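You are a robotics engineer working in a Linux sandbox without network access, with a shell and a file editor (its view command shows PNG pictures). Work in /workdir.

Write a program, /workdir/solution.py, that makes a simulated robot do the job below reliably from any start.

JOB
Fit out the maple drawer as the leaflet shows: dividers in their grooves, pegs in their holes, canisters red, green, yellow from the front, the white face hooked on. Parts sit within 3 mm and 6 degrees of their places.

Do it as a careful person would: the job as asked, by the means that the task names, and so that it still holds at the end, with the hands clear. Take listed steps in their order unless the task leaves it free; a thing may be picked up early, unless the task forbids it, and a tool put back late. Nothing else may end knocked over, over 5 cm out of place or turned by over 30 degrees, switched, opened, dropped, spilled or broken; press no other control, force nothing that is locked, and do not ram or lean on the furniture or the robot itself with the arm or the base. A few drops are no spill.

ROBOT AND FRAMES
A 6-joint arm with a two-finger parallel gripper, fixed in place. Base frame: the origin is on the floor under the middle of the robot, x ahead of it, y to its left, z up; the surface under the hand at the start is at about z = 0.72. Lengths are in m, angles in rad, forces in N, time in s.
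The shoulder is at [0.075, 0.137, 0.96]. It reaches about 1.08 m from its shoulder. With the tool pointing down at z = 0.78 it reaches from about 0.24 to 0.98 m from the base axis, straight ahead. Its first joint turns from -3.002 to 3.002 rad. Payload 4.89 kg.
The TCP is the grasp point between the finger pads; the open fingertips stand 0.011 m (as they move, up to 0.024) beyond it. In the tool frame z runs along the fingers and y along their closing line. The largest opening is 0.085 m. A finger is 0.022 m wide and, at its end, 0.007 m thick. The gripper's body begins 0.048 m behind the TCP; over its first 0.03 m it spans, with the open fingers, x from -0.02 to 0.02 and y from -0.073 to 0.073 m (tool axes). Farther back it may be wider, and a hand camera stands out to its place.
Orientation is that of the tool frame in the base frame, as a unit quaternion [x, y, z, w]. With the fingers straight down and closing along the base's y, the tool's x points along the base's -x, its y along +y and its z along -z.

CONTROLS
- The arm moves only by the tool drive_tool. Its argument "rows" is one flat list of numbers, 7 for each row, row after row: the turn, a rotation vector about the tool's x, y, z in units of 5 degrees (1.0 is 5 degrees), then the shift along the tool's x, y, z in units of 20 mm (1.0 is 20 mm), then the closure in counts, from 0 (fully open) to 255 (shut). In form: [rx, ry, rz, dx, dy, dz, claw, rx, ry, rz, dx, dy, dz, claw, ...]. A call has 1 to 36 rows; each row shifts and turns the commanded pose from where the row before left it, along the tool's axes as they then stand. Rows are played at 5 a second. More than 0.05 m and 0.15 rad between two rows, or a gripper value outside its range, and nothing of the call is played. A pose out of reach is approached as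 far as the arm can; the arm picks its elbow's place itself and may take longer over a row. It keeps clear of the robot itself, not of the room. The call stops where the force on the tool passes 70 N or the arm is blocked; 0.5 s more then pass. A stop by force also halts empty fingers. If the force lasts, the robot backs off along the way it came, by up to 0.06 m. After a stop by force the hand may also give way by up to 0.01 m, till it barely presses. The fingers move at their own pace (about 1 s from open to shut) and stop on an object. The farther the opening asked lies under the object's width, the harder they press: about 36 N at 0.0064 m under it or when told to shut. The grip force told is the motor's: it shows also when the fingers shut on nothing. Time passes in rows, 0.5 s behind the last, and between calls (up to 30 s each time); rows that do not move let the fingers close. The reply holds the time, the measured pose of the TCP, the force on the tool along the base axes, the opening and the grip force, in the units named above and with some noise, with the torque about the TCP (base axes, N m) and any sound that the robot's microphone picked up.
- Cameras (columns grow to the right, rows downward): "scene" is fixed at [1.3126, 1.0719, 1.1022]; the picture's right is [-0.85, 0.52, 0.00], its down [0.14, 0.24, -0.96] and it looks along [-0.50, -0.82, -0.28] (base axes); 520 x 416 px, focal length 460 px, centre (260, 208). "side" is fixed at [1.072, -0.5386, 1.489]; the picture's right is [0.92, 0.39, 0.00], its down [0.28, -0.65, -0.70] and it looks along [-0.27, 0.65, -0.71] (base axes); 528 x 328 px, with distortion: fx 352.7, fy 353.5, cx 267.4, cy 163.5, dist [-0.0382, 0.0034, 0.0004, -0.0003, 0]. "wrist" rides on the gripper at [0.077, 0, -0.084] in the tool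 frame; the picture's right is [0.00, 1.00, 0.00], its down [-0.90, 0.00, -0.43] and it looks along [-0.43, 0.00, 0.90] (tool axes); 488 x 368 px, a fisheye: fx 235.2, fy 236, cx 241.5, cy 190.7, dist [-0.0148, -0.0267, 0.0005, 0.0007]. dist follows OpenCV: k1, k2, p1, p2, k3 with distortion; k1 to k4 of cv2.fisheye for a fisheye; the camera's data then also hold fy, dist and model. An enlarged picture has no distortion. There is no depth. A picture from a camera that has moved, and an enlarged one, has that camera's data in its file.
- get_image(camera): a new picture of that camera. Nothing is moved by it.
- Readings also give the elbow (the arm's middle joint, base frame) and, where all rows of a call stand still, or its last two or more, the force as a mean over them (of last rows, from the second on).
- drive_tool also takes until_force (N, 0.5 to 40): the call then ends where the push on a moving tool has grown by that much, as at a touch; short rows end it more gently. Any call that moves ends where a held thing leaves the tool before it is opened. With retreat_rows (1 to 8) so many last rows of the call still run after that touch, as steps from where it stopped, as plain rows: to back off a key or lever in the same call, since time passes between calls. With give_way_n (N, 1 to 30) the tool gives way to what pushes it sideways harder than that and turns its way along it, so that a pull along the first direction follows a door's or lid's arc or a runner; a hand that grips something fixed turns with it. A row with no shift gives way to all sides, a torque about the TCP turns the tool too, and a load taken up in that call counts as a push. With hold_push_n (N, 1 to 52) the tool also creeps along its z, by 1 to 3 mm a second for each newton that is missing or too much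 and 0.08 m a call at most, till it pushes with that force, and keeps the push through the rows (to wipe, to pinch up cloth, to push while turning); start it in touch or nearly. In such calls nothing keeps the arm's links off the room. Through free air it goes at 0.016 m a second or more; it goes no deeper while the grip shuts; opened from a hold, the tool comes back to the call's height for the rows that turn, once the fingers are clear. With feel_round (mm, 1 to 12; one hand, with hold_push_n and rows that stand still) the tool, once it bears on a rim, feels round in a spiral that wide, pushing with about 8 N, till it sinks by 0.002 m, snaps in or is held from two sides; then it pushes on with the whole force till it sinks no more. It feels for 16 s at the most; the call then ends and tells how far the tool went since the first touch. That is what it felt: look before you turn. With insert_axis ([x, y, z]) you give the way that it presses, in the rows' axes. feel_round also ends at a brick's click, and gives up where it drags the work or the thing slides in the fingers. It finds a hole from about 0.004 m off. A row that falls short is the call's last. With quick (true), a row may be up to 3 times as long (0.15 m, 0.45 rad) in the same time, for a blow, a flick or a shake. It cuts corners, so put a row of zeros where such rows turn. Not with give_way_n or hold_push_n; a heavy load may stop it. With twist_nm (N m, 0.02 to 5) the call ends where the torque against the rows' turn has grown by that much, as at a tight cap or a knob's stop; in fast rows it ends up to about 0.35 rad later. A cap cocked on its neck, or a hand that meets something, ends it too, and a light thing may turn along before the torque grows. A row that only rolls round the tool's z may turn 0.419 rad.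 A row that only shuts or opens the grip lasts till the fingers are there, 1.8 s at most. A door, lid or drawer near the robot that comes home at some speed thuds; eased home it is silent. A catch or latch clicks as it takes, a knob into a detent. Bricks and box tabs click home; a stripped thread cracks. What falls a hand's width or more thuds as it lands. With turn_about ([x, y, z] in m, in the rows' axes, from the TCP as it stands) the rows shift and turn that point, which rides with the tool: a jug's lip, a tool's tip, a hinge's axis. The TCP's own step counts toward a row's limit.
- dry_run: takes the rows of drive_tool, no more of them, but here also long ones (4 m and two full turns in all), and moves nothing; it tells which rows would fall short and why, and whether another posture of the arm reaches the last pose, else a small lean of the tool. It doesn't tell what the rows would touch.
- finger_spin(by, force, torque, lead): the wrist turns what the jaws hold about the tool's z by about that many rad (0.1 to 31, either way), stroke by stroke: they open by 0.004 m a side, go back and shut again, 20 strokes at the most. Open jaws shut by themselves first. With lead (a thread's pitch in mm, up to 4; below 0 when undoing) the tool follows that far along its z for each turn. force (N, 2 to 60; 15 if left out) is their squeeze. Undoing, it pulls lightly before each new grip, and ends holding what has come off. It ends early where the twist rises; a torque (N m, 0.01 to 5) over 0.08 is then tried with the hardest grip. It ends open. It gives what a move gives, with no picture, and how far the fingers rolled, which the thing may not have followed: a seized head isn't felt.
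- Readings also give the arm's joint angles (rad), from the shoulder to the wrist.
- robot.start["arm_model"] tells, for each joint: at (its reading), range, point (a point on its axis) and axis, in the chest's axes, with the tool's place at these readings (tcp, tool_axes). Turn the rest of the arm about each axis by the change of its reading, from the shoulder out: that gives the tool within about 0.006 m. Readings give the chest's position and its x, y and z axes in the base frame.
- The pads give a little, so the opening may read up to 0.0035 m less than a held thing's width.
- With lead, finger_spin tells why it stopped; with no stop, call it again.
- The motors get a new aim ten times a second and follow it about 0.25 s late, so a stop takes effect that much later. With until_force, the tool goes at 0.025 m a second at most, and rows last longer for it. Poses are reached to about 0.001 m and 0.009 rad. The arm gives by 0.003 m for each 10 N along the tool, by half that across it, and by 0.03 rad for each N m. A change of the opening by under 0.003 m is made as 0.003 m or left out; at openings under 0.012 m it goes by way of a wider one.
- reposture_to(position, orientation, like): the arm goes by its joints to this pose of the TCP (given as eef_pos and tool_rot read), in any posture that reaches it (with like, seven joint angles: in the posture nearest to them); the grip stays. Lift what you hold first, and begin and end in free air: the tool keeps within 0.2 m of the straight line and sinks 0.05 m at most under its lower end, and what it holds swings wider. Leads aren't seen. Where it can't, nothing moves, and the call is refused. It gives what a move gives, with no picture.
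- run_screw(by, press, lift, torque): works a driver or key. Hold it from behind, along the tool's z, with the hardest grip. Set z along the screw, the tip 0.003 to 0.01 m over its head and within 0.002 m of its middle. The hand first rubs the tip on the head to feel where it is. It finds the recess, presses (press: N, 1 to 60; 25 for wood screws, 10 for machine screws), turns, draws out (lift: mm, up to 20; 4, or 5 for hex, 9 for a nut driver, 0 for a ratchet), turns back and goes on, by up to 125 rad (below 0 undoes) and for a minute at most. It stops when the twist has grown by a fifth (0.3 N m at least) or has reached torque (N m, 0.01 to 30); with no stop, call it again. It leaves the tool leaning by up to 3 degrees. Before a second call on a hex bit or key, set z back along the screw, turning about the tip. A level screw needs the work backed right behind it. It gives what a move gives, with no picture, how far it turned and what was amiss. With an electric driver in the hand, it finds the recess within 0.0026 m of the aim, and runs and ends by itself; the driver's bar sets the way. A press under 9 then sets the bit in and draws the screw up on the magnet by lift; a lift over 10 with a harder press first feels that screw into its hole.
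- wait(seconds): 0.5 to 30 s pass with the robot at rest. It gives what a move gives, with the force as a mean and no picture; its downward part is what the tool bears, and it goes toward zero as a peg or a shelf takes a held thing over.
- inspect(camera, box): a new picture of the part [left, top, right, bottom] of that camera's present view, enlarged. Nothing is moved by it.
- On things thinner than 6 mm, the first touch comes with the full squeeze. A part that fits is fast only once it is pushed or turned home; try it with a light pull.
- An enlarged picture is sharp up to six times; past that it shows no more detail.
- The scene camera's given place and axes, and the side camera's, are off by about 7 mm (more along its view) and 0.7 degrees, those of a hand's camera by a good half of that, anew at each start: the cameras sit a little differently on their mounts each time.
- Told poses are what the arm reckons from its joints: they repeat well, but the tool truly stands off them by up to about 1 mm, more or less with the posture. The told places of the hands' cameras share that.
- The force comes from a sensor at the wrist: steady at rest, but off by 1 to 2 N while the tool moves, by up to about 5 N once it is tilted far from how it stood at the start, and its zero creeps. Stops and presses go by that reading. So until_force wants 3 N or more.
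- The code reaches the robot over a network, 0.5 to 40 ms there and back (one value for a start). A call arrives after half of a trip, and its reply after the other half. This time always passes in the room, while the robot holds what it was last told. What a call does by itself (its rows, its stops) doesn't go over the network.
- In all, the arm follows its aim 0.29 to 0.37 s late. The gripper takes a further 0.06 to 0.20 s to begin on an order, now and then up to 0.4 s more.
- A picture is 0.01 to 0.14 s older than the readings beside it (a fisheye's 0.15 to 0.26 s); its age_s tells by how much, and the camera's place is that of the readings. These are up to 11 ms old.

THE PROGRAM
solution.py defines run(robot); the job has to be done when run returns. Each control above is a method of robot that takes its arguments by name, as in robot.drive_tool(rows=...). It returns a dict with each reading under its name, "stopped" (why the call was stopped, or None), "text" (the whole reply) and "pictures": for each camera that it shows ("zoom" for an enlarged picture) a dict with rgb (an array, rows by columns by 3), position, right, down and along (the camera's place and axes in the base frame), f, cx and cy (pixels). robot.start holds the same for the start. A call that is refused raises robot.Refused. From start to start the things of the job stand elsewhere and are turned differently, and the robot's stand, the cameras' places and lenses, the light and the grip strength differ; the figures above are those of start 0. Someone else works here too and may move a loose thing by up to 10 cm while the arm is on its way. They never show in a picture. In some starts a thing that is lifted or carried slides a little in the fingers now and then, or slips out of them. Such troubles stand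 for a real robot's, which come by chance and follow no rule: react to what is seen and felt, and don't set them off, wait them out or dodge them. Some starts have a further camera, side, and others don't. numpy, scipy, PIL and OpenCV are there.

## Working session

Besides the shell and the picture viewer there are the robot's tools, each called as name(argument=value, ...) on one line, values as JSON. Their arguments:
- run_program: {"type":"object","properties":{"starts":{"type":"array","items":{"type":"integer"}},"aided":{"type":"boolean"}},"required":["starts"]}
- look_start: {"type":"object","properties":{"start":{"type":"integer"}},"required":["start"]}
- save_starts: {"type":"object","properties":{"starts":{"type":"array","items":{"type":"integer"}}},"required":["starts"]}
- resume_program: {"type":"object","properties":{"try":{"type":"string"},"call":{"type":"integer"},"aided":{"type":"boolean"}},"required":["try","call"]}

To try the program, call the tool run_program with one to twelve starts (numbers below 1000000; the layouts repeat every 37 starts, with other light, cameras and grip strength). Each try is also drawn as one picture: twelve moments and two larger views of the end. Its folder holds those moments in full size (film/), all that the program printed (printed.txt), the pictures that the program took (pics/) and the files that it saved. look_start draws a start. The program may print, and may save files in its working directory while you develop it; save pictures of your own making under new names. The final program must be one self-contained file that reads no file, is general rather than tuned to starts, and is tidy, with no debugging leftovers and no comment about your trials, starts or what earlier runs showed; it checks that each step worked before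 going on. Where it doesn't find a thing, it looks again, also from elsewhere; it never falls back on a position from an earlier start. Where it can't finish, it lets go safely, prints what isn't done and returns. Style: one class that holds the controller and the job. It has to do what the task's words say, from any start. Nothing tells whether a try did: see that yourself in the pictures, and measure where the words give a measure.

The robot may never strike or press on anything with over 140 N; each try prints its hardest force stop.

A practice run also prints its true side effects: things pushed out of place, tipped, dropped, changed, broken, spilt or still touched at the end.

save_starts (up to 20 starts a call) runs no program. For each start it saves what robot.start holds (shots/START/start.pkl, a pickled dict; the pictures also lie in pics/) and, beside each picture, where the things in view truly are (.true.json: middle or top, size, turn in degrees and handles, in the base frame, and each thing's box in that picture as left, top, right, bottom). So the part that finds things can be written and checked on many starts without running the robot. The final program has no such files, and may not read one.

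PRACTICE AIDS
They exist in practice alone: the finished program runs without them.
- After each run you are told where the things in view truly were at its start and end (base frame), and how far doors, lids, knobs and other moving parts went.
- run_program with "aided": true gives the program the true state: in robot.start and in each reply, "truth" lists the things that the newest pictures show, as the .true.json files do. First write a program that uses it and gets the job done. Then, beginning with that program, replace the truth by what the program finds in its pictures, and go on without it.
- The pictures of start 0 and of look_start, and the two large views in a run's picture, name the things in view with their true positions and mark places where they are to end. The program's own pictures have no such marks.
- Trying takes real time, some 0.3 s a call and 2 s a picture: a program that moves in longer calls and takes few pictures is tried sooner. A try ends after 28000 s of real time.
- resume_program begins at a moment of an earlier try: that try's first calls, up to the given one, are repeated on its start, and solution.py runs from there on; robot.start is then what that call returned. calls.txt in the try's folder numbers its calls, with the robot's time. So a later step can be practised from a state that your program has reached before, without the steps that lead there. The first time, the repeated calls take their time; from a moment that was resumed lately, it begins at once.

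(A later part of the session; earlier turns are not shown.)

```bash
cd /workdir && cat runs/054_start103/printed.txt | head -60; grep -n -i -E "peg|except|trouble" runs/054_start103/dev.txt | cut -c1-220 | head -120
```

```text
peg 4: the fingers did not shut on the peg 4
The drawer is fitted out.

END t1331 real 2256 done xxxxxxxxxxxxxxx
56:> locate peg 1 t23
272:> fit_part peg 1 t204
273:> take peg 1 t204
275:> check_place peg 1 t208
285:> put_in peg 1 t214
287:> sight peg 1 t219
292:> sight peg 1 t220
298:> let_go peg 1 t224
301:> is_seated peg 1 t227
302:> shows_in_place peg 1 t227
306:> fit_part peg 2 t227
307:> take peg 2 t227
309:> check_place peg 2 t231
319:> put_in peg 2 t237
321:> sight peg 2 t242
326:> sight peg 2 t243
332:> let_go peg 2 t247
335:> is_seated peg 2 t250
336:> shows_in_place peg 2 t250
340:> fit_part peg 3 t250
341:> take peg 3 t250
343:> check_place peg 3 t254
353:> put_in peg 3 t260
355:> sight peg 3 t264
360:> sight peg 3 t266
366:> let_go peg 3 t270
369:> is_seated peg 3 t272
370:> shows_in_place peg 3 t272
377:> fit_part peg 4 t278
378:> take peg 4 t278
380:> check_place peg 4 t282
390:> put_in peg 4 t288
392:> sight peg 4 t292
397:> sight peg 4 t294
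403:> let_go peg 4 t297
406:> is_seated peg 4 t300
407:> shows_in_place peg 4 t300
411:> fit_part peg 5 t300
412:> take peg 5 t300
414:> check_place peg 5 t304
424:> put_in peg 5 t310
426:> sight peg 5 t314
431:> sight peg 5 t316
437:> let_go peg 5 t320
440:> is_seated peg 5 t323
441:> shows_in_place peg 5 t323
448:> fit_part peg 6 t329
449:> take peg 6 t329
451:> check_place peg 6 t332
461:> put_in peg 6 t338
463:> sight peg 6 t343
468:> sight peg 6 t345
477:> sight peg 6 t355
482:> sight peg 6 t357
488:> let_go peg 6 t361
491:> is_seated peg 6 t364
492:> shows_in_place peg 6 t364
624:> fit_part peg 1 t489
625:> look_over peg 1 t489
628:> straighten peg 1 t491
630:  peg_top 321 1.5 (0.9935658574104309, array([ 0.5, -1.5]))
632:> fit_part peg 2 t492
633:> look_over peg 2 t492
636:> straighten peg 2 t494
638:  peg_top 325 1.5 (0.998024046421051, array([ 1.5, -1.5]))
640:> fit_part peg 3 t495
641:> look_over peg 3 t495
644:> straighten peg 3 t496
646:  peg_top 329 1.5 (0.9868162870407104, array([-0.5, -1. ]))
648:> fit_part peg 4 t498
649:> look_over peg 4 t498
652:> straighten peg 4 t500
654:  peg_top 333 1.5 (0.998475193977356, array([ 0.5, -1.5]))
656:> fit_part peg 5 t501
657:> look_over peg 5 t501
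660:> straighten peg 5 t502
662:  peg_top 337 1.5 (0.9980058670043945, array([-1.5, -1.5]))
664:> fit_part peg 6 t504
665:> look_over peg 6 t504
668:> straighten peg 6 t505
670:  peg_top 341 1.5 (0.9986794590950012, array([ 0.5, -0.5]))
886:> fit_part peg 1 t760
887:> look_over peg 1 t760
890:> straighten peg 1 t764
892:  peg_top 486 1.5 (0.9975480437278748, array([ 1.5, -1.5]))
894:> fit_part peg 2 t765
895:> look_over peg 2 t765
898:> straighten peg 2 t766
900:  peg_top 490 1.5 (0.9969378709793091, array([ 0.5, -1.5]))
902:> fit_part peg 3 t768
903:> look_over peg 3 t768
906:> straighten peg 3 t769
908:  peg_top 494 1.5 (0.1542508602142334, array([0.5, 1. ]))
909:  peg_top 494 28 (0.9994563460350037, array([-14.5, -14. ]))
910:> drag peg 3 t771
919:  peg_top 502 1.5 (0.5824159383773804, array([ 0.5, -1.5]))
920:  peg_top 502 28 (0.8889790177345276, array([-5. , -2.5]))
921:> drag peg 3 t783
929:  peg_top 509 1.5 (0.7665542364120483, array([-1.5, -1.5]))
931:> fit_part peg 4 t794
932:> look_over peg 4 t794
935:> straighten peg 4 t795
937:  peg_top 513 1.5 (0.02355019561946392, array([-1.5, -1.5]))
938:  peg_top 513 28 (0.4952320158481598, array([-15., -28.]))
942:> locate peg 4 t803
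944:> find_strayed peg 4 t803
951:> study peg 4 t816
959:> make_room peg 4 t832
960:> drag peg 4 t832
969:> locate peg 4 t875
971:> find_strayed peg 4 t875
978:> study peg 4 t889
986:> make_room peg 4 t906
987:> drag peg 4 t906
995:> locate peg 4 t950
997:> find_strayed peg 4 t950
1004:> study peg 4 t963
1012:> make_room peg 4 t980
1013:> drag peg 4 t980
1021:> locate peg 4 t1023
```

```bash
cd /workdir && sed -n 480,930p src/b_class.py
```

```text
        if not self.held:
            self.aim_fingers(85)
        for x, y in ((220, 0), (270, 70), (240, -70)):
            self.travel(self.within_reach(self.leaflet @ frame(x, y, 520, pitch=20) @ DOWN))
            if self.find_leaflet(self.look_at_leaflet()):
                return
        raise RuntimeError("the leaflet was not found")

    # ------------------------------------------------------ finding the parts

    def search(self, model, around, reach, turns, judge):
        """Looks for a thing near a pose, from one place after another, till judge accepts a find."""
        for distance, yaw, x, y in ((330, 0, 0, 0), (280, 50, 30, 60), (280, -50, -30, -60), (420, 0, -80, 0)):
            self.view_from(carried(around, (x, y, 60)), distance, self.bearing(around) + yaw)
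            view = self.look_round(around, reach + 60, reach + 60, 0)
            found = judge(view, scan(view, model, around, reach, turns))
            if found is not None:
                return found
        return None

    def find_in_holder(self, part):
        """Finds the rack or the block by the parts that still stand in it."""
        parts = [other for other in self.parts if other.kind == part.kind and other.slot is not None]
        box = (x0, y0, _), (x1, y1, top) = self.HOLDER_BOXES[part.kind][0]
        edges = rectangle(x0, x1, y0, y1, top) if part.kind == "peg" else []
        model = joined([(other.model, other.slot) for other in parts], *edges)
        around = self.holders.get(part.kind, self.drawer @ frame(40 if part.kind == "divider" else -150, -350))
        pose = self.search(model, around, 130, 90, lambda _, found: found[0][1] if found[0][0] > 0.25 else None)
        if pose is None:
            raise RuntimeError(f"the {part.name} was not found")
        self.holders[part.kind] = pose
        self.ground += list(carried(pose, corners(box)))
        for other in parts:
            other.pose = pose @ other.slot

    def measure(self, view, part, pose):
        """Fits a part that stands or lies about at that pose."""
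        blockers, pivot = self.blockers(part), frame(*carried(pose, middle_of(part.model)))
        spread = (5, 5, 0.2, 0.05, 0.05, 0 if part.kind == "peg" and abs(pose[2, 2]) > 0.99 else 4)
        if part.kind in ("divider", "face"):
            pose = fit([view], part.model, pose, spread, (3, 1.5), blockers, pivot).pose
            pose = slide([view], part.model, pose, 0, 20, blockers)
        return fit([view], part.model, pose, spread, (3, 2, 1, 0.5), blockers, pivot)

    def find_loose(self, part):
        """Finds a canister or the face, and notes where the others of them stand."""
        def best_in(view, thing, found):
            if found[0][0] < 0.2:
                return None
            fits = [(score, self.measure(view, thing, pose)) for score, pose in found]
            score, best = max(fits, key=lambda item: item[0] * item[1].quality)
            if best.quality < 0.45:
                return None
            return max((best.pose, best.pose @ frame(yaw=180)),
                       key=lambda pose: telltales_shown([view], thing.model, pose, self.blockers(thing)))

        def stand(thing):
            return shifted(around, z=6 if thing is self.face else 0)

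        def judge(view, found):
            for other in self.canisters + [self.face]:
                if other is not part and not other.done:
                    pose = best_in(view, other, scan(view, other.model, stand(other), 230, 90))
                    if pose is not None:
                        self.note(other, pose)
            if found[0][0] < 0.2:
                return None
            near = self.look_round(found[0][1], part.size[0] / 2 + 25, part.size[1] / 2 + 35, part.size[2])
            return best_in(near, part, scan(near, part.model, found[0][1], 25, 90))

        around = self.drawer @ frame(-40, 330)
        pose = self.search(part.model, stand(part), 230, 90, judge)
        if pose is None:
            raise RuntimeError(f"the {part.name} was not found")
        self.note(part, pose)

    def note(self, part, pose):
        part.pose = levelled(pose)
        self.ground.append(pose[:3, 3])
        if part is self.face:
            self.holders["face"] = part.pose

    def surroundings(self, part, wide=False):
        """What lies round a part that has strayed: plain surfaces, and things that may have its colour."""
        low, high = self.known_table()
        table = self.TABLE_BOX if wide else ((*low, -100), (*high, 0))
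        plain, others = self.fixtures() + [(table, frame(z=TABLE))], self.loose_things(part) + self.leaflet_obstacles()
        if part is self.face:
            # It can cover its rest, and would then be taken for that.
            rest = self.HOLDER_BOXES["face"][0]
            return [solid for solid in plain if solid[0] is not rest], others + [(rest, self.holders["face"])]
        return plain, others

    def find_strayed(self, part):
        """Finds a part that fell, moved or didn't go in, however it lies."""
        part.fell = True
        self.rise(max(TABLE + 170 - self.aim[2, 3], 0))
        last, before = part.trail[-1][:2, 3], part.trail[-2:][0][:2, 3]
        back = (before - last) * min(1, 60 / (np.linalg.norm(before - last) + 1))
        seen = []
        for wide, middle in product((False, True), (last + back, before, self.drawer[:2, 3], part.trail[0][:2, 3])):
            if all(wide != other or np.linalg.norm(middle - place) > 90 for other, place in seen):
                seen.append((wide, middle))
                reach, around = 240 if wide else 170, frame(*middle, TABLE)
                look = partial(self.look_round, around, reach, reach, 70)
                views = self.views_round((*middle, TABLE + 30), reach + 130, look)
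                guesses = part.trail[-2:] + [self.drawer @ part.place]
                found = hunt(views, part.model, middle, reach + 30, *self.surroundings(part, wide), guesses)
                if found[0][0] > 0.02 and self.study(part, found[0][1]):
                    return
        raise RuntimeError(f"the {part.name} was not found")

    def study(self, part, pose):
        """Looks from close by at what may be a part. Tells whether it is, and notes how it lies."""
        middle, (plain, others) = carried(pose, middle_of(part.model)), self.surroundings(part, wide=True)
        part.pose = pose
        try:
            views = self.views_round(middle, 170 + 0.4 * max(part.size), lambda: self.look_at(part, pose, 35))
        finally:
            part.pose = None
        score, pose = hunt(views, part.model, middle, 30, plain, others, [pose])[0]
        found = right_way_up(views, part.model, pose, as_blockers(plain + others))
        if score < 0.03 or found.quality < 0.4:
            return False
        sought, pose = part, found.pose
        if part in self.dividers[:3]:
            part, pose = self.tell_apart(part, views, pose, as_blockers(plain + others))
        if part.kind == "peg":
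            pose = pose @ frame(yaw=np.degrees(np.arctan2(pose[2, 1], pose[2, 0])))
        if part is not sought:
            part.trail += [pose, pose]
        part.pose, part.slot = pose, None
        part.done = self.is_in_place(part)
        return part is sought

    def tell_apart(self, sought, views, pose, blockers):
        """Which of the long dividers it is that was found at a pose, and how that one lies."""
        notched = self.dividers[0]
        shown, notches_up = max(((telltales_shown(views, notched.model, flipped, blockers), flipped)
                                 for flipped in (pose, pose @ frame(z=45, roll=180))), key=lambda item: item[0])
        if sought is notched and shown < 0.25:
            return min(self.dividers[1:3], key=lambda other: other.pose is not None), pose
        if not notched.done and shown > 0.35:
            return notched, notches_up
        return sought, pose

    def is_in_place(self, part):
        offsets = [inv(self.drawer @ part.place) @ part.pose @ twin for twin in part.twins]
        return any(np.linalg.norm(offset[:3, 3]) < 2 and offset[2, 2] > 0.998
                   and (part.kind == "peg" or abs(heading(offset)) < 4) for offset in offsets)

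    def lose(self, part):
        """Forgets where a part is, keeping that as a clue."""
        part.trail.append(part.pose)
        part.pose = None

    def locate(self, part):
        if not self.has_strayed(part):
            try:
                return self.find_loose(part) if part.slot is None else self.find_in_holder(part)
            except RuntimeError:
                if not part.trail:
                    raise
        return self.find_strayed(part)

    # ------------------------------------------------------- taking them up

    @staticmethod
    def has_strayed(part):
        return len(part.trail) > 1

    def grips(self, part, pose):
        """Ways to hold a part for putting it in."""
        def tilted(x, z, tilt):
            return grip_at(x - 12 * np.sin(np.radians(tilt)), z, tilt)

        length, width, top = part.size
        if part.kind == "peg":
            return [hold(2 * rise, grip_at(0, top - 3 + rise), opening) for rise in (0, 7, 13) for opening in (32, 24)]
        if part.kind == "canister":
            return [hold(abs(tilt), tilted(0, top + 0.5 + abs(tilt) / 5, tilt), 72)
                    for tilt in (0, 10, -10, 20, -20, 30, -30)]
        if part is self.face:
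            offsets, found = (0,), [hold(tilt, tilted(0, top + tilt / 5, tilt), 40) for tilt in (0, 5, 10)]
        else:
            offsets = (-22,) if length < 200 else (0, -14) if len(part.model.telltales) else (0, -15, -30)
            found = [hold(tilt + (2 * rise - x) / 8, tilted(x, top - 4 + rise + tilt / 4, tilt), 20)
                     for x, tilt, rise in product(offsets, (0, 5, 10, 15), (0, 5, 10, 14, 17))]
        if self.has_strayed(part):
            # A board that lies or leans is taken askew by its top edge, and turns into line as the fingers shut.
            for x, tilt, lean, below in product(offsets, (0, 10), (10, 20, 28, 35), (8, 18, 28.5, 37, 45)):
                found += [hold(30 + (lean / 13) ** 2 - x / 8 + abs(below - 28.5) / 4 + tilt,
                               tilted(x, top + 7.5, tilt), width + 8 + 2 * below * np.sin(np.radians(lean)),
                               frame(z=top - below, roll=roll) @ frame(z=below - top)) for roll in (lean, -lean)]
        return found

    def pinches(self, part, pose):
        """Ways to get hold of a canister that stands too far off to be gripped for putting it in."""
        away = self.bearing(pose) - heading(pose)
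        return [hold(abs(askew) + inset + turn / 9 + 2 * rise,
                     grip_at(-inset, part.size[2] - 9 + rise, tilt, side) @ frame(yaw=turn), 85, frame(yaw=askew))
                for side, askew in product((0, 90), range(-24, 25, 6))
                if np.cos(np.radians(side + askew - away)) > 0.5
                for tilt, inset, turn, rise in product((15, 25, 35, 39, 43, 47, 51, 56), (0, 8, 15), (0, 180), (0, 6))]

    def holds(self, part, pose, rest):
        """Any ways to get hold of a part, however it lies, in which it can be left at rest."""
        middle, half = middle_of(part.model), np.ptp(part.model.cloud, axis=0) / 2
        core, least = half - (1 if part.ledge is not None else 5), 20 if part.kind == "peg" else 32
        around = [(box, inv(pose) @ where) for box, where in self.obstacles(but=part)
                  if clearances(carried(pose, [middle]), [(box, where)])[0] < 130 + half.max()]
        around.append((self.TABLE_BOX, inv(rest)))
        own = [(box, frame()) for box in (part.body, *part.model.boxes)]
        yaws = (0, 10, 20) if part.kind == "peg" else (0, 90, 180, 270)
        sides = [frame(*middle, yaw=yaw) for yaw in yaws] + [frame(z=part.size[2] / 2, roll=roll) for roll in (90, -90)]
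        pitches = [frame(pitch=pitch) for pitch in range(0, 360, 15)]
        for side in sides:
            width = self.width_of(part, side)
            turns = [turn for turn in side @ pitches if max(slant(pose @ turn), slant(rest @ turn)) < 68]
            if width > 70 or not turns:
                continue
            tip = fingertip(width)
            pads = np.array(lattice((-10, 10, 21), (0, 0, 1), (tip - 36, tip, 37)))
            deepest = [turn @ frame(share * across, 0, min(deep + 4, 20) - tip)
                       for turn in turns for across, _, deep in [half @ abs(turn[:3, :3])]
                       for share in (0, 0.2, -0.2, 0.45, -0.45, 0.7, -0.7)]
            for spare in (14, 7):
                wide = hand_beads(width + spare)
                for grasp in backed_off(deepest, [(np.r_[wide, hand_beads(width)], around), (wide, own)]):
                    touch = carried(grasp, pads) - middle
                    touch = touch[(abs(touch) <= core).all(1)]
                    if len(touch) >= least:
                        steep = max(slant(pose @ grasp), slant(rest @ grasp))
                        cost = steep / 4 + 1200 / len(touch) + np.linalg.norm(touch.mean(0)) / 4 - spare / 2
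                        yield hold(cost, grasp, width + spare)
        if part is self.face:
            for roll, yaw in product(range(-120, -39, 5), (0, 180)):
                grasp = frame(*HANDLE, roll=roll) @ grip_at(0, 13, yaw=yaw)
                if slant(rest @ grasp) < 68:
                    yield hold(10 + slant(rest @ grasp) / 4, grasp, 24)

    def choose(self, part, grips, rest=None):
        """The cheapest of the grips that leaves room where the part is taken, and at its place or at a rest."""
        options, obstacles, body, best = [], self.obstacles(but=part), box_beads(part.body), None
        for pose in (part.pose @ twin for twin in part.twins):
            for option in grips(part, pose):
                tool = pose @ option.grip
                roll = abs((heading(tool @ DOWN) - self.bearing(tool) + 190) % 360 - 180)
                whim = 6 * self.random.random() * max(self.setbacks - 1, 0)
                option.cost += slant(tool) / 3 + (roll / 55) ** 3 + whim
                option.pose, option.rest = pose, rest
                options += [option] * (slant(tool) < 72)
        sunk, loose, refusals = min(gap(moved_beads(part.pose, body), obstacles), 0) - 2, self.loose_things(part), []
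        for option in sorted(options, key=lambda option: option.cost):
            if best and option.cost > best.cost:
                break
            hand, tool = hand_beads(option.opening), option.pose @ option.grip
            poses = [tool, shifted(tool, z=16), *between(tool, hover_over(tool), 3)]
            shutting = np.linspace(option.opening, self.width_of(part, option.grasp), 5)[1:]
            if (any(self.room(pose, hand, obstacles) < 2 for pose in poses)
                    or any(gap(moved_beads(tool, hand_beads(round(width))), loose) < -1 for width in shutting)
                    or gap(moved_beads(shifted(tool, z=part.lift) @ inv(option.grasp), body), obstacles) < sunk):
                continue
            option.cost += max(0, 35 - gap(arm_beads(self.base, tool), self.leaflet_obstacles())) / 2
            if best and option.cost >= best.cost or sum(apart(option.grasp, one)[1] < 5 for one in refusals) > 1:
                continue
            if rest is None:
                best = option if self.placing(part, option.grasp) else best
            elif next(self.spots(part, option.pose, option.grasp, rest), None) is None:
                refusals.append(option.grasp)
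            else:
                best = option
        return best

    def way_to_take(self, part):
        """A grip by which a part can be put in, or else left where it is handier; None if there is none."""
        ways, standing = [(self.grips, None)], part.kind == "canister" and part.pose[2, 2] > 0.99
        if standing:
            ways.append((self.pinches, frame()))
        if self.has_strayed(part) or not standing:
            ways += [(partial(self.holds, rest=rest), rest) for rest in self.rests(part)]
        return next(filter(None, (self.choose(part, *way) for way in ways)), None)

    def is_hidden(self, part):
        """Whether most of a part lies behind other things, seen from where the camera is."""
        eye, points = (self.tool @ self.mount)[:3, 3], carried(part.pose, box_beads(part.body)[:, :3])
        behind = [hidden(carried(inv(where), eye), carried(inv(where), points), np.array([box], float))
                  for box, where in self.things(but=part)]
        return np.any(behind, axis=0).mean() > 0.8

    def check_place(self, part):
        """Looks at a part from close by. Tells how far off it was thought to be, or None if it isn't there."""
        before, upright = part.pose, part.pose[2, 2] > 0.99
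        if self.is_hidden(part):
            return 0.0
        if upright:
            view = self.look_round(before, part.size[0] / 2 + 14, part.size[1] / 2 + 14, part.size[2])
            guesses = [scan(view, part.model, before, 12, 0 if part.kind == "peg" else 6, count=1)[0][1], before]
        else:
            view, guesses = self.look_at(part, before, 14), [before]
        found = max((self.measure(view, part, pose) for pose in guesses), key=lambda item: item.quality)
        if found.quality < (0.3 if self.has_strayed(part) else 0.5):
            self.lose(part)
            return None
        part.pose = found.pose
        distance, angle = apart(before, part.pose)
        return max(distance, 1.5 * angle)

    def take(self, part, choice):
        """Looks at a part from just above it and takes it, if it is where it was thought to be."""
        part.pose = choice.pose
        self.aim_fingers(choice.opening)
        self.travel(hover_over(part.pose @ choice.grip))
        offset = self.check_place(part)
        if offset is None or offset > 6:
            return
        skew = frame(y=-np.median(self.skews or [0]))
        tool = part.pose @ choice.grip @ skew
        above = hover_over(tool)
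        self.drive([above] + between(above, tool, 3)[:1])
        reached = self.drive([tool], pace=5, until_force=5)
        if not reached and apart(self.tool, tool)[0] < 3:
            reached = self.drive([self.aim @ frame(z=-1.5)], still=2)
        x, _, z = (inv(tool) @ self.tool)[:3, 3]
        width, widest = (self.width_of(part, grip) for grip in (choice.grasp, choice.grip))
        if reached:
            self.set_fingers(0)
        if not reached or not width - 3.5 < self.opening < widest + 4:
            self.set_fingers(choice.opening)
            self.drive([above])
            self.lose(part)
            raise RuntimeError(f"the fingers did not shut on the {part.name}")
        self.held, self.grasp, self.rest = part, choice.grasp @ skew @ frame(x, 0, z), choice.rest
        part.trail.append(part.pose)
        part.slot = None
        reachable = arm_beads(self.base, shifted(self.aim, z=part.lift)) is not None
        self.glide([shifted(self.aim, z=part.lift if reachable else 16)], pace=22)
        if self.opening > width + 3:
            self.grasp = choice.grip @ inv(choice.grasp) @ self.grasp

    @staticmethod
    def width_of(part, grasp):
        """How wide a part is between the fingers."""
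        across = abs(grasp[:3, 1])
        if part.kind == "face" and np.linalg.norm(carried(grasp, (0, 0, 13)) - HANDLE) < 8:
            return 10.0
        return 16.0 if part.kind == "peg" and across[2] < 0.5 else float(across @ part.size)

    def release_width(self, part, grasp):
        return min(self.width_of(part, grasp) + (33 if part.kind == "canister" else 16), 85)

    # ------------------------------------- what lies badly or is out of reach

    def rests(self, part):
        """Poses over the table that bring a part nearer to standing upright, the best first."""
        def lying(**turn):
            pose = frame(**turn) @ frame(z=-part.size[2] / 2)
            solid = [point for box in (part.body, *part.model.boxes) for point in corners(box)]
            return shifted(pose, z=-carried(pose, solid)[:, 2].min())

        if part.pose[2, 2] > 0.95:
            return [frame()]
        if part is self.face:
            return [frame(), lying(roll=130), lying(roll=72)]
        if part.kind == "divider":
            # One that lies flat can be taken by its top edge only where that juts out, as on the drawer's rim.
            return [frame(), shifted(lying(roll=90), z=RIM), lying(roll=90), lying(roll=130)]
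        return [frame(), lying(pitch=90), lying(roll=90)]

    def known_table(self):
        """Two corners of the table top as far as things have been seen to stand on it."""
        return np.min(self.ground, 0)[:2] - 30, np.max(self.ground, 0)[:2] + 30

    def table_spots(self, part, here, grasp, rest):
        """Poses on the bare table. Those that are near, take little turning and have room round them come first."""
        low, high = self.known_table()
        cells = np.stack(np.meshgrid(*map(np.arange, low, high - (50, 0), (5, 5)), [TABLE + 3], indexing="ij"), -1)
        waiting = [(np.add(other.body, [[-45], [45]]), other.pose) for other in self.parts
                   if other is not part and not other.done and other.pose is not None and self.has_strayed(other)]
        space = clearances(cells.reshape(-1, 3), self.things(but=part) + self.leaflet_obstacles() + waiting)
        space, centres = np.pad(space.reshape(cells.shape[:2]), 1), cells[::4, ::4].reshape(-1, 3)[:, :2]
        radii = np.hypot(*(centres - self.base[:2]).T)
        centres = centres[(radii > 430) & (radii < 885)]
        swings = np.degrees(np.arctan2(*(centres - self.base[:2]).T[::-1])) - self.bearing(here)
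        outline = lattice(*((low, high, int((high - low) / 25) + 2) for low, high in zip(*part.body)))
        options, unturned = [], heading(here @ grasp) - heading(rest @ grasp)
        for turn in range(-180, 180, 20):
            points = centres[:, None] + carried(frame(yaw=unturned + turn) @ rest, outline)[:, :2]
            rows, columns = np.clip(((points - low) / 5).round().astype(int) + 1, 0, np.subtract(space.shape, 1)).T
            room = space[rows, columns].min(0)
            costs = np.hypot(*(centres - here[:2, 3]).T) + 1.5 * abs(turn - swings / 2) + 4 * np.maximum(60 - room, 0)
            options += [(cost, *centre, unturned + turn) for cost, centre in zip(costs[room > 22], centres[room > 22])]
        options.sort()
        for index in np.unique((np.linspace(0, 1, 200, endpoint=False) ** 3 * len(options)).astype(int))[:len(options)]:
            _, x, y, yaw = options[index]
            yield frame(x, y, TABLE, yaw) @ rest

    def spots(self, part, here, grasp, rest):
        """Poses in which a part that is held so can be left at rest and taken again, the best first."""
        def can_return(tool):
            return (self.room(shifted(tool, z=15), hand_beads(85), obstacles) > 4
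                    and self.room(tool, hand_beads(85), self.leaflet_obstacles()) > 12)

        if rest[2, 3] > RIM and part.kind == "divider":
            found = [self.drawer @ frame(yaw=yaw) @ frame(x, -156) @ rest for yaw in (0, 180) for x in (0, -30, 30)]
        else:
            found = self.table_spots(part, here, grasp, rest)
        obstacles, hand = self.obstacles(but=part), hand_beads(self.release_width(part, grasp))
        lean = twist(np.r_[0, 0, part.size[2], 0.6 * np.cross((0, 0, 1), rest[2, :3])])
        for spot in found:
            tools = spot @ grasp, hover_over(spot @ grasp), shifted(spot @ grasp, z=70)
            again = (spot @ lean @ grip_at(0, 0, yaw=yaw) for yaw in (0, 180))
            if (all(self.room(tool, hand, obstacles) > 1 for tool in tools)
                    and (rest[2, 2] < -0.5 or any(map(can_return, again)))):
                yield spot

    def set_down(self, part, rest):
        """Leaves the held part at rest, or else back where it was taken, or else on what is right under it."""
        here = self.pose_of(part)
        for spot in [*islice(self.spots(part, here, self.grasp, rest), 12), part.pose]:
            path = self.route(self.aim, shifted(spot @ self.grasp, z=self.sag()))
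            if path:
                self.glide(path)
                break
        else:
            spot = shifted(here, z=TABLE - carried(here, corners(part.body))[:, 2].min())
        self.drive([shifted(spot @ self.grasp, z=-3)], pace=3, until_force=4)
        as_meant = path and self.pose_of(part)[2, 3] < spot[2, 3] + 15
        pose = spot if path else self.pose_of(part)
        self.let_go(part, pose, hover_over(self.aim), self.release_width(part, self.grasp))
        if not as_meant or abs(spot[2, :3]).max() < 0.99:
            self.lose(part)

    def would_help(self, part, *changes):
        """Whether there would be a way to take a part with these (part, pose) changes."""
        before = [(other, other.pose) for other, _ in changes]
        for other, pose in changes:
            other.pose = pose
        choice = self.way_to_take(part)
        for other, pose in before:
            other.pose = pose
        return choice is not None

    def drags(self, part):
        """Poses of the shut fingers on top of a part, each with a shift that both are free to make, the least first."""
        obstacles, hand, (low, high) = self.obstacles(but=part), hand_beads(0), self.known_table()
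        solid = np.concatenate([moved_beads(part.pose, box_beads(box)) for box in (part.body, *part.model.boxes)])
        middle, tools = carried(part.pose, middle_of(part.model)), []
        length_way = max(part.size) * part.pose[:2, np.argmax(part.size)]
        for spot in (middle[:2] + share * length_way for share in (0, 0.3, -0.3)):
            top = solid[np.hypot(*(solid[:, :2] - spot).T) < 12, 2].max()
```

```bash
cd /workdir && sed -n 930,1364p src/b_class.py
```

```text
            top = solid[np.hypot(*(solid[:, :2] - spot).T) < 12, 2].max()
            tools += [frame(*spot, top, toward, lean) @ frame(z=25, yaw=self.bearing(part.pose) - toward + yaw) @ DOWN
                      for lean in (0, 15, 28, 40) for toward in range(0, 360 if lean else 1, 45)
                      for yaw in (0, 30, -30, 60, -60, 90, -90, 135, -135)]
        tools = [tool for tool in tools if min(self.room(shifted(tool, z=z), hand, obstacles) for z in (0, 25)) > 2]
        sunk = min(gap(solid, obstacles), 0) - 1.5
        ways = [frame(yaw=heading(self.drawer) + angle)[:2, 0] for angle in range(0, 360, 15)]
        for length in (15, 35, 70, 110, 150):
            steps = np.linspace(0, length, length // 7 + 2)
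            ways = [way for way in ways if (low < middle[:2] + length * way).all()
                    and (middle[:2] + length * way < high - (60, 20)).all()
                    and all(gap(solid + (*step * way, 0, 0), obstacles) > sunk for step in steps)]
            for way in sorted(ways, key=lambda way: self.random.random())[:8]:
                tool = next((tool for tool in tools if all(self.room(shifted(tool, *step * way), hand, obstacles) > 2
                                                           for step in steps[::-2])), None)
                if tool is not None:
                    yield tool, length * way

    def drag(self, part, tool, shift):
        """Draws a part along under the shut fingers, following it down if it sinks."""
        self.aim_fingers(0)
        self.travel(shifted(tool, z=25))
        self.lose(part)
        free, count, lowest = self.force, int(np.linalg.norm(shift) / 20) + 1, max(tool[2, 3] - 24, TABLE + 24)
        for step in range(1, count + 1):
            if not self.pressed(free):
                self.drive([shifted(self.aim, z=lowest - self.aim[2, 3])], pace=3, until_force=3)
                self.drive([shifted(self.aim, z=-2.5)], still=2)
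            if not self.drive([shifted(self.aim, *shift / count)], pace=5, still=2, until_force=15):
                break
        part.trail.append(shifted(part.trail[-1], *shift * step / count))
        self.glide([shifted(self.aim, z=25)], pace=12)

    def make_room(self, part):
        """For a part that there is no way to take: moves it, a part that waits next to it, or the leaflet."""
        body = moved_beads(part.pose, box_beads(part.body))
        gaps = [(gap(body, [(other.body, other.pose)]), other) for other in self.parts
                if other is not part and not other.done and other.pose is not None]
        near = [other for distance, other in sorted(gaps, key=lambda item: item[0]) if distance < 60]
        if near and self.has_strayed(part) and self.would_help(part, *((other, None) for other in near)):
            for other in near:
                choice = self.choose(other, self.grips, None if other.model is part.model else frame())
                if choice:
                    return self.take(other, choice)
        drags = list(self.drags(part)) if self.has_strayed(part) else []
        for tool, shift in drags:
            if self.would_help(part, (part, shifted(part.pose, *shift))):
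                return self.drag(part, tool, shift)
        aside = self.leaflet_aside(part)
        if aside is not None:
            return self.move_leaflet(aside)
        if not drags:
            raise RuntimeError(f"there is no way to grip the {part.name}")
        return self.drag(part, *drags[self.random.integers(len(drags))])

    def leaflet_path(self, goal):
        """The leaflet's way to a place: back, along the table, and forward. None if something is in it."""
        back = min(self.leaflet[0, 3], goal[0, 3])
        path = [shifted(pose, x=back - pose[0, 3]) for pose in (self.leaflet, goal)] + [goal]
        stand, things = box_beads(((-96, -210, 0), (98, 210, 6))), self.things()
        needed = min(14.0, gap(moved_beads(self.leaflet, stand), things) - 2,
                     gap(moved_beads(self.leaflet_home, stand), things) - 2)
        steps = [step for one, other in zip([self.leaflet] + path, path) for step in between(one, other, 8)]
        return path if all(gap(moved_beads(step, stand), things) > needed for step in steps) else None

    def leaflet_aside(self, part):
        """The nearest place for the leaflet that leaves the arm room to take the part, if there is one."""
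        def helps(pose):
            self.leaflet = pose
            choice, self.leaflet = self.way_to_take(part), here
            return choice is not None

        here = self.leaflet
        for along in range(160, 401, 40) if helps(shifted(here, z=2000)) else ():
            goals = (shifted(self.leaflet_home, -back, -along) for back in range(0, 121, 10))
            goal = next((goal for goal in goals if self.leaflet_path(goal)), None)
            if (goal is not None and goal[1, 3] < here[1, 3] - 25 and helps(shifted(goal, y=40))
                    and self.leaflet_grip(self.leaflet_path(goal)) is not None):
                return goal
        return None

    def leaflet_grip(self, path):
        """A grip on the leaflet's top edge that the arm can follow along the path."""
        steps = [step for one, other in zip([self.leaflet] + path, path) for step in between(one, other, 6)]
        for lean, y, turn in product((0, 25, -25), (0, 60, 120, -60, 170), (90, -90)):
            grip = frame(-55, y, 263, pitch=-30.4) @ frame(z=-8, roll=lean) @ frame(yaw=turn) @ DOWN
            arms = [(arm_beads(self.base, step @ grip @ frame(z=-back)), step) for step in steps for back in (0, 60)]
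            if all(arm is not None and gap(arm, [(box, step @ pose) for box, pose in self.LEAFLET_BOXES]) > 25
                   for arm, step in arms):
                return grip
        return None

    def move_leaflet(self, goal):
        """Carries the leaflet to that place, just off the table."""
        for _ in range(5):
            self.search_leaflet()
            distance, angle = apart(self.leaflet, goal)
            if distance < 20 and angle < 6:
                return
            path = self.leaflet_path(goal)
            grip = path and self.leaflet_grip(path)
            if grip is None:
                break
            self.aim_fingers(50)
            self.travel(self.leaflet @ grip @ frame(z=-60))
            self.drive([self.leaflet @ grip @ frame(z=-42)])
            if self.drive([self.leaflet @ grip], pace=5, until_force=4):
                self.set_fingers(0)
                lifted = [shifted(pose, z=4) @ grip for pose in [self.leaflet] + path]
                self.drive(lifted + [goal @ grip], pace=14, still=1)
                self.leaflet = levelled(self.tool @ inv(grip))
            self.set_fingers(50)
            self.drive([self.aim @ frame(z=-60)], pace=20)
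        raise RuntimeError("the leaflet could not be moved")

    # ------------------------------------------------------- putting them in

    def stages(self, part):
        """Heights over its place at which a part has to pass something, highest first."""
        if part.kind == "divider":
            return (RIM - FLOOR,) if part.size[0] > 200 else (RIM - FLOOR, 45, 22.5)
        return {"peg": (11,), "canister": (RIM - FLOOR - 4, 42), "face": (19,)}[part.kind]

    def over_place(self, part, way, height, out=0.0):
        """A part's pose at a height over its place. way is a turn, and a lean about the front rim."""
        turn, lean = way
        hinge = frame(106, 0, RIM, pitch=-lean) @ frame(out - 106, 0, height - RIM)
        return self.drawer @ hinge @ part.place @ frame(yaw=turn)

    def release_height(self, part, grip):
        """How high over its place the face is let go, so that the fingers stay off the rim."""
        if part is not self.face:
            return 0.0
        tips = carried(part.place @ grip, [(x, 0, 24) for x in (-11, 11)])
        return max(RIM + 2 - tips[:, 2].min(), 0.0)

    def placing(self, part, grip):
        """The way in which a part that is held so can be put in, if there is one."""
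        turns = {"peg": (0, 90, -90), "canister": (0, 180)}.get(part.kind, (0,))
        ways = [(turn, lean) for lean in (range(0, 13, 2) if part is self.face else (0,)) for turn in turns]
        ways.sort(key=lambda way: (way[1], (self.over_place(part, way, 0) @ grip)[0, 0]))
        obstacles, hand = self.obstacles(but=part), hand_beads(part.size[1] + 8)
        needed = -2 if self.held else 0
        for way in ways:
            out = 11 * (part is self.face)
            places = ((self.release_height(part, grip), 0), (self.stages(part)[0] + 14, out),
                      (RIM - part.place[2, 3] + 16, out))
            if all(self.room(self.over_place(part, way, *place) @ grip, hand, obstacles) > needed for place in places):
                return way
        return None

    def round_the_back(self, goal):
        """Stops that keep a peg from passing over the compartments, which are too narrow for the fingers."""
        (x, y, _), end = carried(inv(self.drawer), self.aim[:3, 3]), inv(self.drawer) @ goal
        if self.held.kind != "peg" or y > 40 or abs(x) < 112 and y > -162:
            return []
        places = [(-150, -200)] * bool(x > -130) + [(-150, end[1, 3])]
        return [self.drawer @ shifted(end, *(place - end[:2, 3])) for place in places]

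    def level(self, part):
        """Presses the held part on the rim, which sets it level and tells how deep it is held."""
        self.travel(shifted(self.drawer @ part.ledge @ self.grasp, z=self.sag() + 5))
        self.track_drawer()
        stand, free = self.drawer @ part.ledge, self.force
        if not self.drive([stand @ self.grasp @ frame(z=-15)], pace=5, until_force=4):
            sunk = self.pose_of(part)[2, 3] - stand[2, 3]
            if sunk > 55:
                self.rest = frame()
                self.glide([shifted(self.aim, z=15)])
                raise RuntimeError(f"the {part.name} has swung down in the fingers")
            # It hangs down by its longer end, which is drawn back up by wiping along the rim.
            self.press(8, 5, shifted(self.aim, *stand[:3, 0] * np.clip(self.grasp[0, 3] / 10, -1, 1) * sunk))
        self.press(13, 14)
        held, pads = self.pose_of(part), frame(*self.grasp[:3, 3])
        grasp = pads @ frame(pitch=-np.degrees(np.arcsin(held[2, 0]))) @ inv(pads) @ self.grasp
        height = (self.tool @ inv(grasp))[2, 3] - stand[2, 3] + 0.5
        bore = self.force[2] - free[2] > 6 and -12 < height < 30
        if bore:
            self.grasp = shifted(grasp, z=height)
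        slack = self.grasp[2, 3] - part.size[2]
        if bore and slack > 8:
            self.grip_deeper(part, slack)
            bore = False
        self.glide([shifted(self.aim, z=20)])
        return bore

    def grip_deeper(self, part, depth):
        """Takes a new hold of a part that stands on the rim, the fingers staying close round it."""
        self.aim, self.held = self.tool, None
        self.set_fingers(part.size[1] + 6)
        self.drive([shifted(self.aim, z=-depth)], pace=5)
        self.set_fingers(0)
        self.held, self.grasp = part, shifted(self.grasp, z=-depth)

    def sight(self, part):
        """Looks at the held part and at the drawer, to tell how they stand to each other."""
        length, width, top = part.size
        held = self.pose_of(part)
        if part.ledge is not None:
            end = max(-length / 2 - 10, -137)
            points = corners(((end, -18, top), (self.grasp[0, 3], 18, top))) + [(end, 0, 0)]
        else:
            points = corners(((-length / 2 - 14, -width / 2 - 14, -8), (length / 2, width / 2 + 14, top)))
        view = self.look(carried(held, points))
        before = view.tool @ inv(self.grasp)
        if part.ledge is not None:
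            spread, pads = (3, 0.5, 0.02, 0.01, 0.01, 0.02), before @ frame(*self.grasp[:3, 3])
            pose = fit([view], part.model, before, spread, reaches=(2, 1), pivot=pads).pose
            pose = slide([view], part.model, pose, 0, 9)
        else:
            spread, pads = (0.7, 0.3, 4, 0.03, 2, 0 if part.kind == "peg" else 0.05), view.tool
            pose = slide([view], part.model, before @ frame(z=-8), 2, 12)
        found = fit([view], part.model, pose, spread, reaches=(2, 1, 0.5, 0.5), pivot=pads)
        if found.quality > 0.3:
            self.grasp = inv(found.pose) @ view.tool
            if part.kind == "divider":
                self.skews.append(-self.grasp[1, 3])
        self.track_drawer()

    def pressed(self, free):
        """Whether the held part bears on something, against the readings in free air."""
        return self.force[2] - free[2] > 2.0

    def wiggle(self, pose, radius):
        """Circles outward round a pose, sinking a little, and comes back to the middle."""
        angles = np.arange(1, 8 * int(np.ceil(radius / 0.7)) + 1) * np.pi / 4
        shares = angles / angles[-1]
        sizes = np.minimum(radius, 0.6 + radius * shares)
        path = [shifted(pose, *step) for step in zip(sizes * np.cos(angles), sizes * np.sin(angles), -2 * shares)]
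        self.drive(path + [shifted(pose, z=-2)], still=3)

    def put_in(self, part):
        """Lowers the held part into its place and lets go. Tells whether it went as deep as it should."""
        out = 8.0 if part is self.face else 0.0
        hover = self.stages(part)[0] + {"divider": 6, "peg": 6, "canister": 9, "face": 12}[part.kind]
        clear = max(hover, RIM - part.place[2, 3] + 14)

        def tool_at(height, out=0.0):
            return self.over_place(part, way, height, out) @ self.grasp

        for attempt in range(5):
            if part.ledge is not None and not self.level(part):
                continue
            way = self.placing(part, self.grasp)
            if way is None:
                break
            # A divider's end shows best beyond the rim, against the table.
            above = self.over_place(part, way, clear, out) @ frame(-34 * (part.kind == "divider")) @ self.grasp
            free = self.force
            self.travel(above, self.round_the_back(above))
            if part.ledge is not None and self.pressed(free):
                self.glide([shifted(self.aim, z=20)])
                continue
            self.sight(part)
            self.glide([tool_at(clear, out), tool_at(hover, out)])
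            if clear > hover + 20:
                self.sight(part)
            if out:
                self.drive([tool_at(hover - 3)], pace=3, still=3)
            if self.pass_stages(part, tool_at, 1.4 + 0.5 * attempt):
                lowest = self.release_height(part, self.grasp)
                self.drive([tool_at(lowest - (0 if out else 3))], pace=5, still=2, until_force=14)
                short = self.tool[2, 3] - tool_at(lowest)[2, 3]
                if short < min(self.stages(part)[-1] / 2.5, 10):
                    self.let_go(part, self.over_place(part, (way[0], 0), 0), tool_at(max(hover, 45)))
                    return abs(short) < 2
            self.glide([tool_at(hover), tool_at(clear + 10, out)], pace=12)
        self.rest = frame()
        raise RuntimeError(f"the {part.name} did not go in")

    def pass_stages(self, part, tool_at, radius):
        """Goes a little past each narrow place, and feels for the way where the part bears on an edge."""
        free = self.force
        # A long divider that bears on one end tips in the fingers with too little force to be felt.
        unfelt = part in self.dividers[:3]
        for height in self.stages(part):
            self.drive([tool_at(height + 2.5), tool_at(height - 3)], pace=7, still=0 if unfelt else 3)
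            if unfelt or self.pressed(free):
                self.wiggle(tool_at(height - 3), radius)
                if self.pressed(free):
                    return False
        return True

    def let_go(self, part, pose, above, opening=None):
        self.held, part.pose = None, pose
        part.trail.append(pose)
        self.set_fingers(opening or self.opening + 9)
        self.glide([above], pace=30)

    def feel_height(self, part):
        """Presses on a part with the shut fingers. Tells how far it stands above its place.

        A face that stands high is rubbed along the wall and toward it, till its hooks drop into their notches.
        """
        def height():
            return carried(self.tool, (0, 0, 24))[2] - touch[2, 3]

        top = (-22 if part in self.dividers[3:] else 0, 0, part.size[2])
        tips = grip_at(top[0], top[2] - 3)
        way = self.placing(part, tips)
        if way is None:
            raise RuntimeError(f"the {part.name} can't be felt")
        touch = rigid(carried(self.drawer @ part.place, top), (self.over_place(part, way, 0) @ tips)[:3, :3])
        self.aim_fingers(0)
        self.travel(touch @ frame(z=-48))
        self.press(8, 14)
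        for stroke in self.FACE_STROKES if part is self.face else ():
            if height() > 2.5:
                self.press(10, 6, *(self.aim @ frame(*step) for step in stroke), self.aim)
        found = height()
        self.glide([touch @ frame(z=-48)])
        return found

    # ------------------------------------------------------------- the job

    def shows_in_place(self, part):
        """Whether a picture from here shows the part where it was put."""
        view = self.look_round(part.pose, part.size[0] / 2 + 12, part.size[1] / 2 + 12, part.size[2])
        spread = (1.5, 1.5, 0.3, 0.05, 0.05, 0 if part.kind == "peg" else 1.5)
        found = fit([view], part.model, part.pose, spread, reaches=(3, 1.5, 0.7, 0.5), blockers=self.blockers(part))
        distance, angle = apart(found.pose, part.pose)
        return found.quality > 0.4 and distance < 3 and angle < 5

    def is_seated(self, part, went_deep):
        """Checks a part that was just put in: by sight, and by touch where that leaves a doubt."""
        if part is self.face:
            return abs(self.feel_height(part)) < 2.5
        if self.shows_in_place(part) and (went_deep or part.kind == "canister"):
            return True
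        return part.kind != "canister" and abs(self.feel_height(part)) < 2

    def straighten(self, peg):
        """Draws a peg upright if it leans in its hole. Tells whether it then stands as it should."""
        home, top = peg.pose, carried(peg.pose, (0, 0, peg.size[2]))
        for _ in range(4):
            self.view_from(top, 170, heading(self.drawer), 5)
            view = self.look_round(frame(*top), 42, 42, 0)
            if peg_top(view, top, 1.5)[0] > 0.7:
                return True
            shown, shift = peg_top(view, top, 28)
            if shown < 0.6:
                break
            tools = [frame(*top[:2] + 0.85 * shift, top[2] + 25, self.bearing(home) + yaw) @ DOWN
                     for yaw in (0, 45, -45, 90, -90)]
            room = partial(self.room, hand=hand_beads(0), obstacles=self.obstacles(but=peg))
            try:
                self.drag(peg, max(tools, key=room), -shift)
            finally:
                peg.pose = home
        return abs(self.feel_height(peg)) < 2

    def look_over(self, part):
        """Checks that a part is still where it was put."""
        self.view_from(carried(part.pose, (0, 0, part.size[2])), 170, heading(self.drawer), 5)
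        self.track_drawer()
        part.done = self.straighten(part) if part.kind == "peg" else self.shows_in_place(part)
        if not part.done:
            self.lose(part)

    def take_stock(self):
        """Backs away upward after a bump, and looks where the leaflet stands now."""
        self.rise(max(TABLE + 380 - self.aim[2, 3], 0), pace=20)
        self.search_leaflet()
        self.just_bumped = False

    def work_on(self, part):
        """Takes the next step that a part needs, which may be with another that is in its way."""
        held, lost = self.held, [other for other in self.parts if other.pose is None and other.trail]
        if self.leaflet_home is None:
            self.survey()
        elif self.just_bumped:
            self.take_stock()
        elif held and self.rest is not None:
            self.set_down(held, self.rest)
        elif held:
            held.done = self.is_seated(held, self.put_in(held))
            if not held.done:
                self.lose(held)
        elif part.done:
            self.look_over(part)
        elif lost or part.pose is None:
            self.locate(lost[0] if lost else part)
        elif choice := self.way_to_take(part):
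            self.take(part, choice)
        else:
            self.make_room(part)

    def fit_part(self, part):
        self.setbacks = 0
        for _ in range(60):
            if self.setbacks > 6 or self.bumps > 2:
                break
            try:
                self.work_on(part)
            except (RuntimeError, ValueError, self.robot.Refused) as trouble:
                print(f"{part.name}: {trouble}")
                self.setbacks += 1
                if self.held and self.rest is None and self.setbacks % 3 == 0:
                    self.rest = frame()
            else:
                if part.done:
                    break
        return part.done

    def complete(self, part):
        """Fits a part. If it fell, also mends what it may have knocked, and then tries again if need be."""
        earlier = [other for other in self.pegs + self.canisters if other.done]
        self.fit_part(part)
        if self.held or not part.fell:
            return part.done
        return all(map(self.fit_part, earlier)) and (part.done or self.fit_part(part))

    def tidy_up(self):
        if self.just_bumped and self.leaflet_home is not None:
            self.take_stock()
        if self.held:
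            self.set_down(self.held, frame() if self.rest is None else self.rest)
        if self.leaflet_home is not None and apart(self.leaflet, self.leaflet_home)[0] > 20:
            self.move_leaflet(self.leaflet_home)

    def run(self):
        for part in self.parts:
            if not part.done and not self.complete(part):
                break
        for step in (self.tidy_up, partial(self.rise, 100)):
            try:
                step()
            except RuntimeError as trouble:
                print(trouble)
        missing = [part.name for part in self.parts if not part.done]
        print("Not done: " + ", ".join(missing) if missing else "The drawer is fitted out.")


def run(robot):
    DrawerFitter(robot).run()
```

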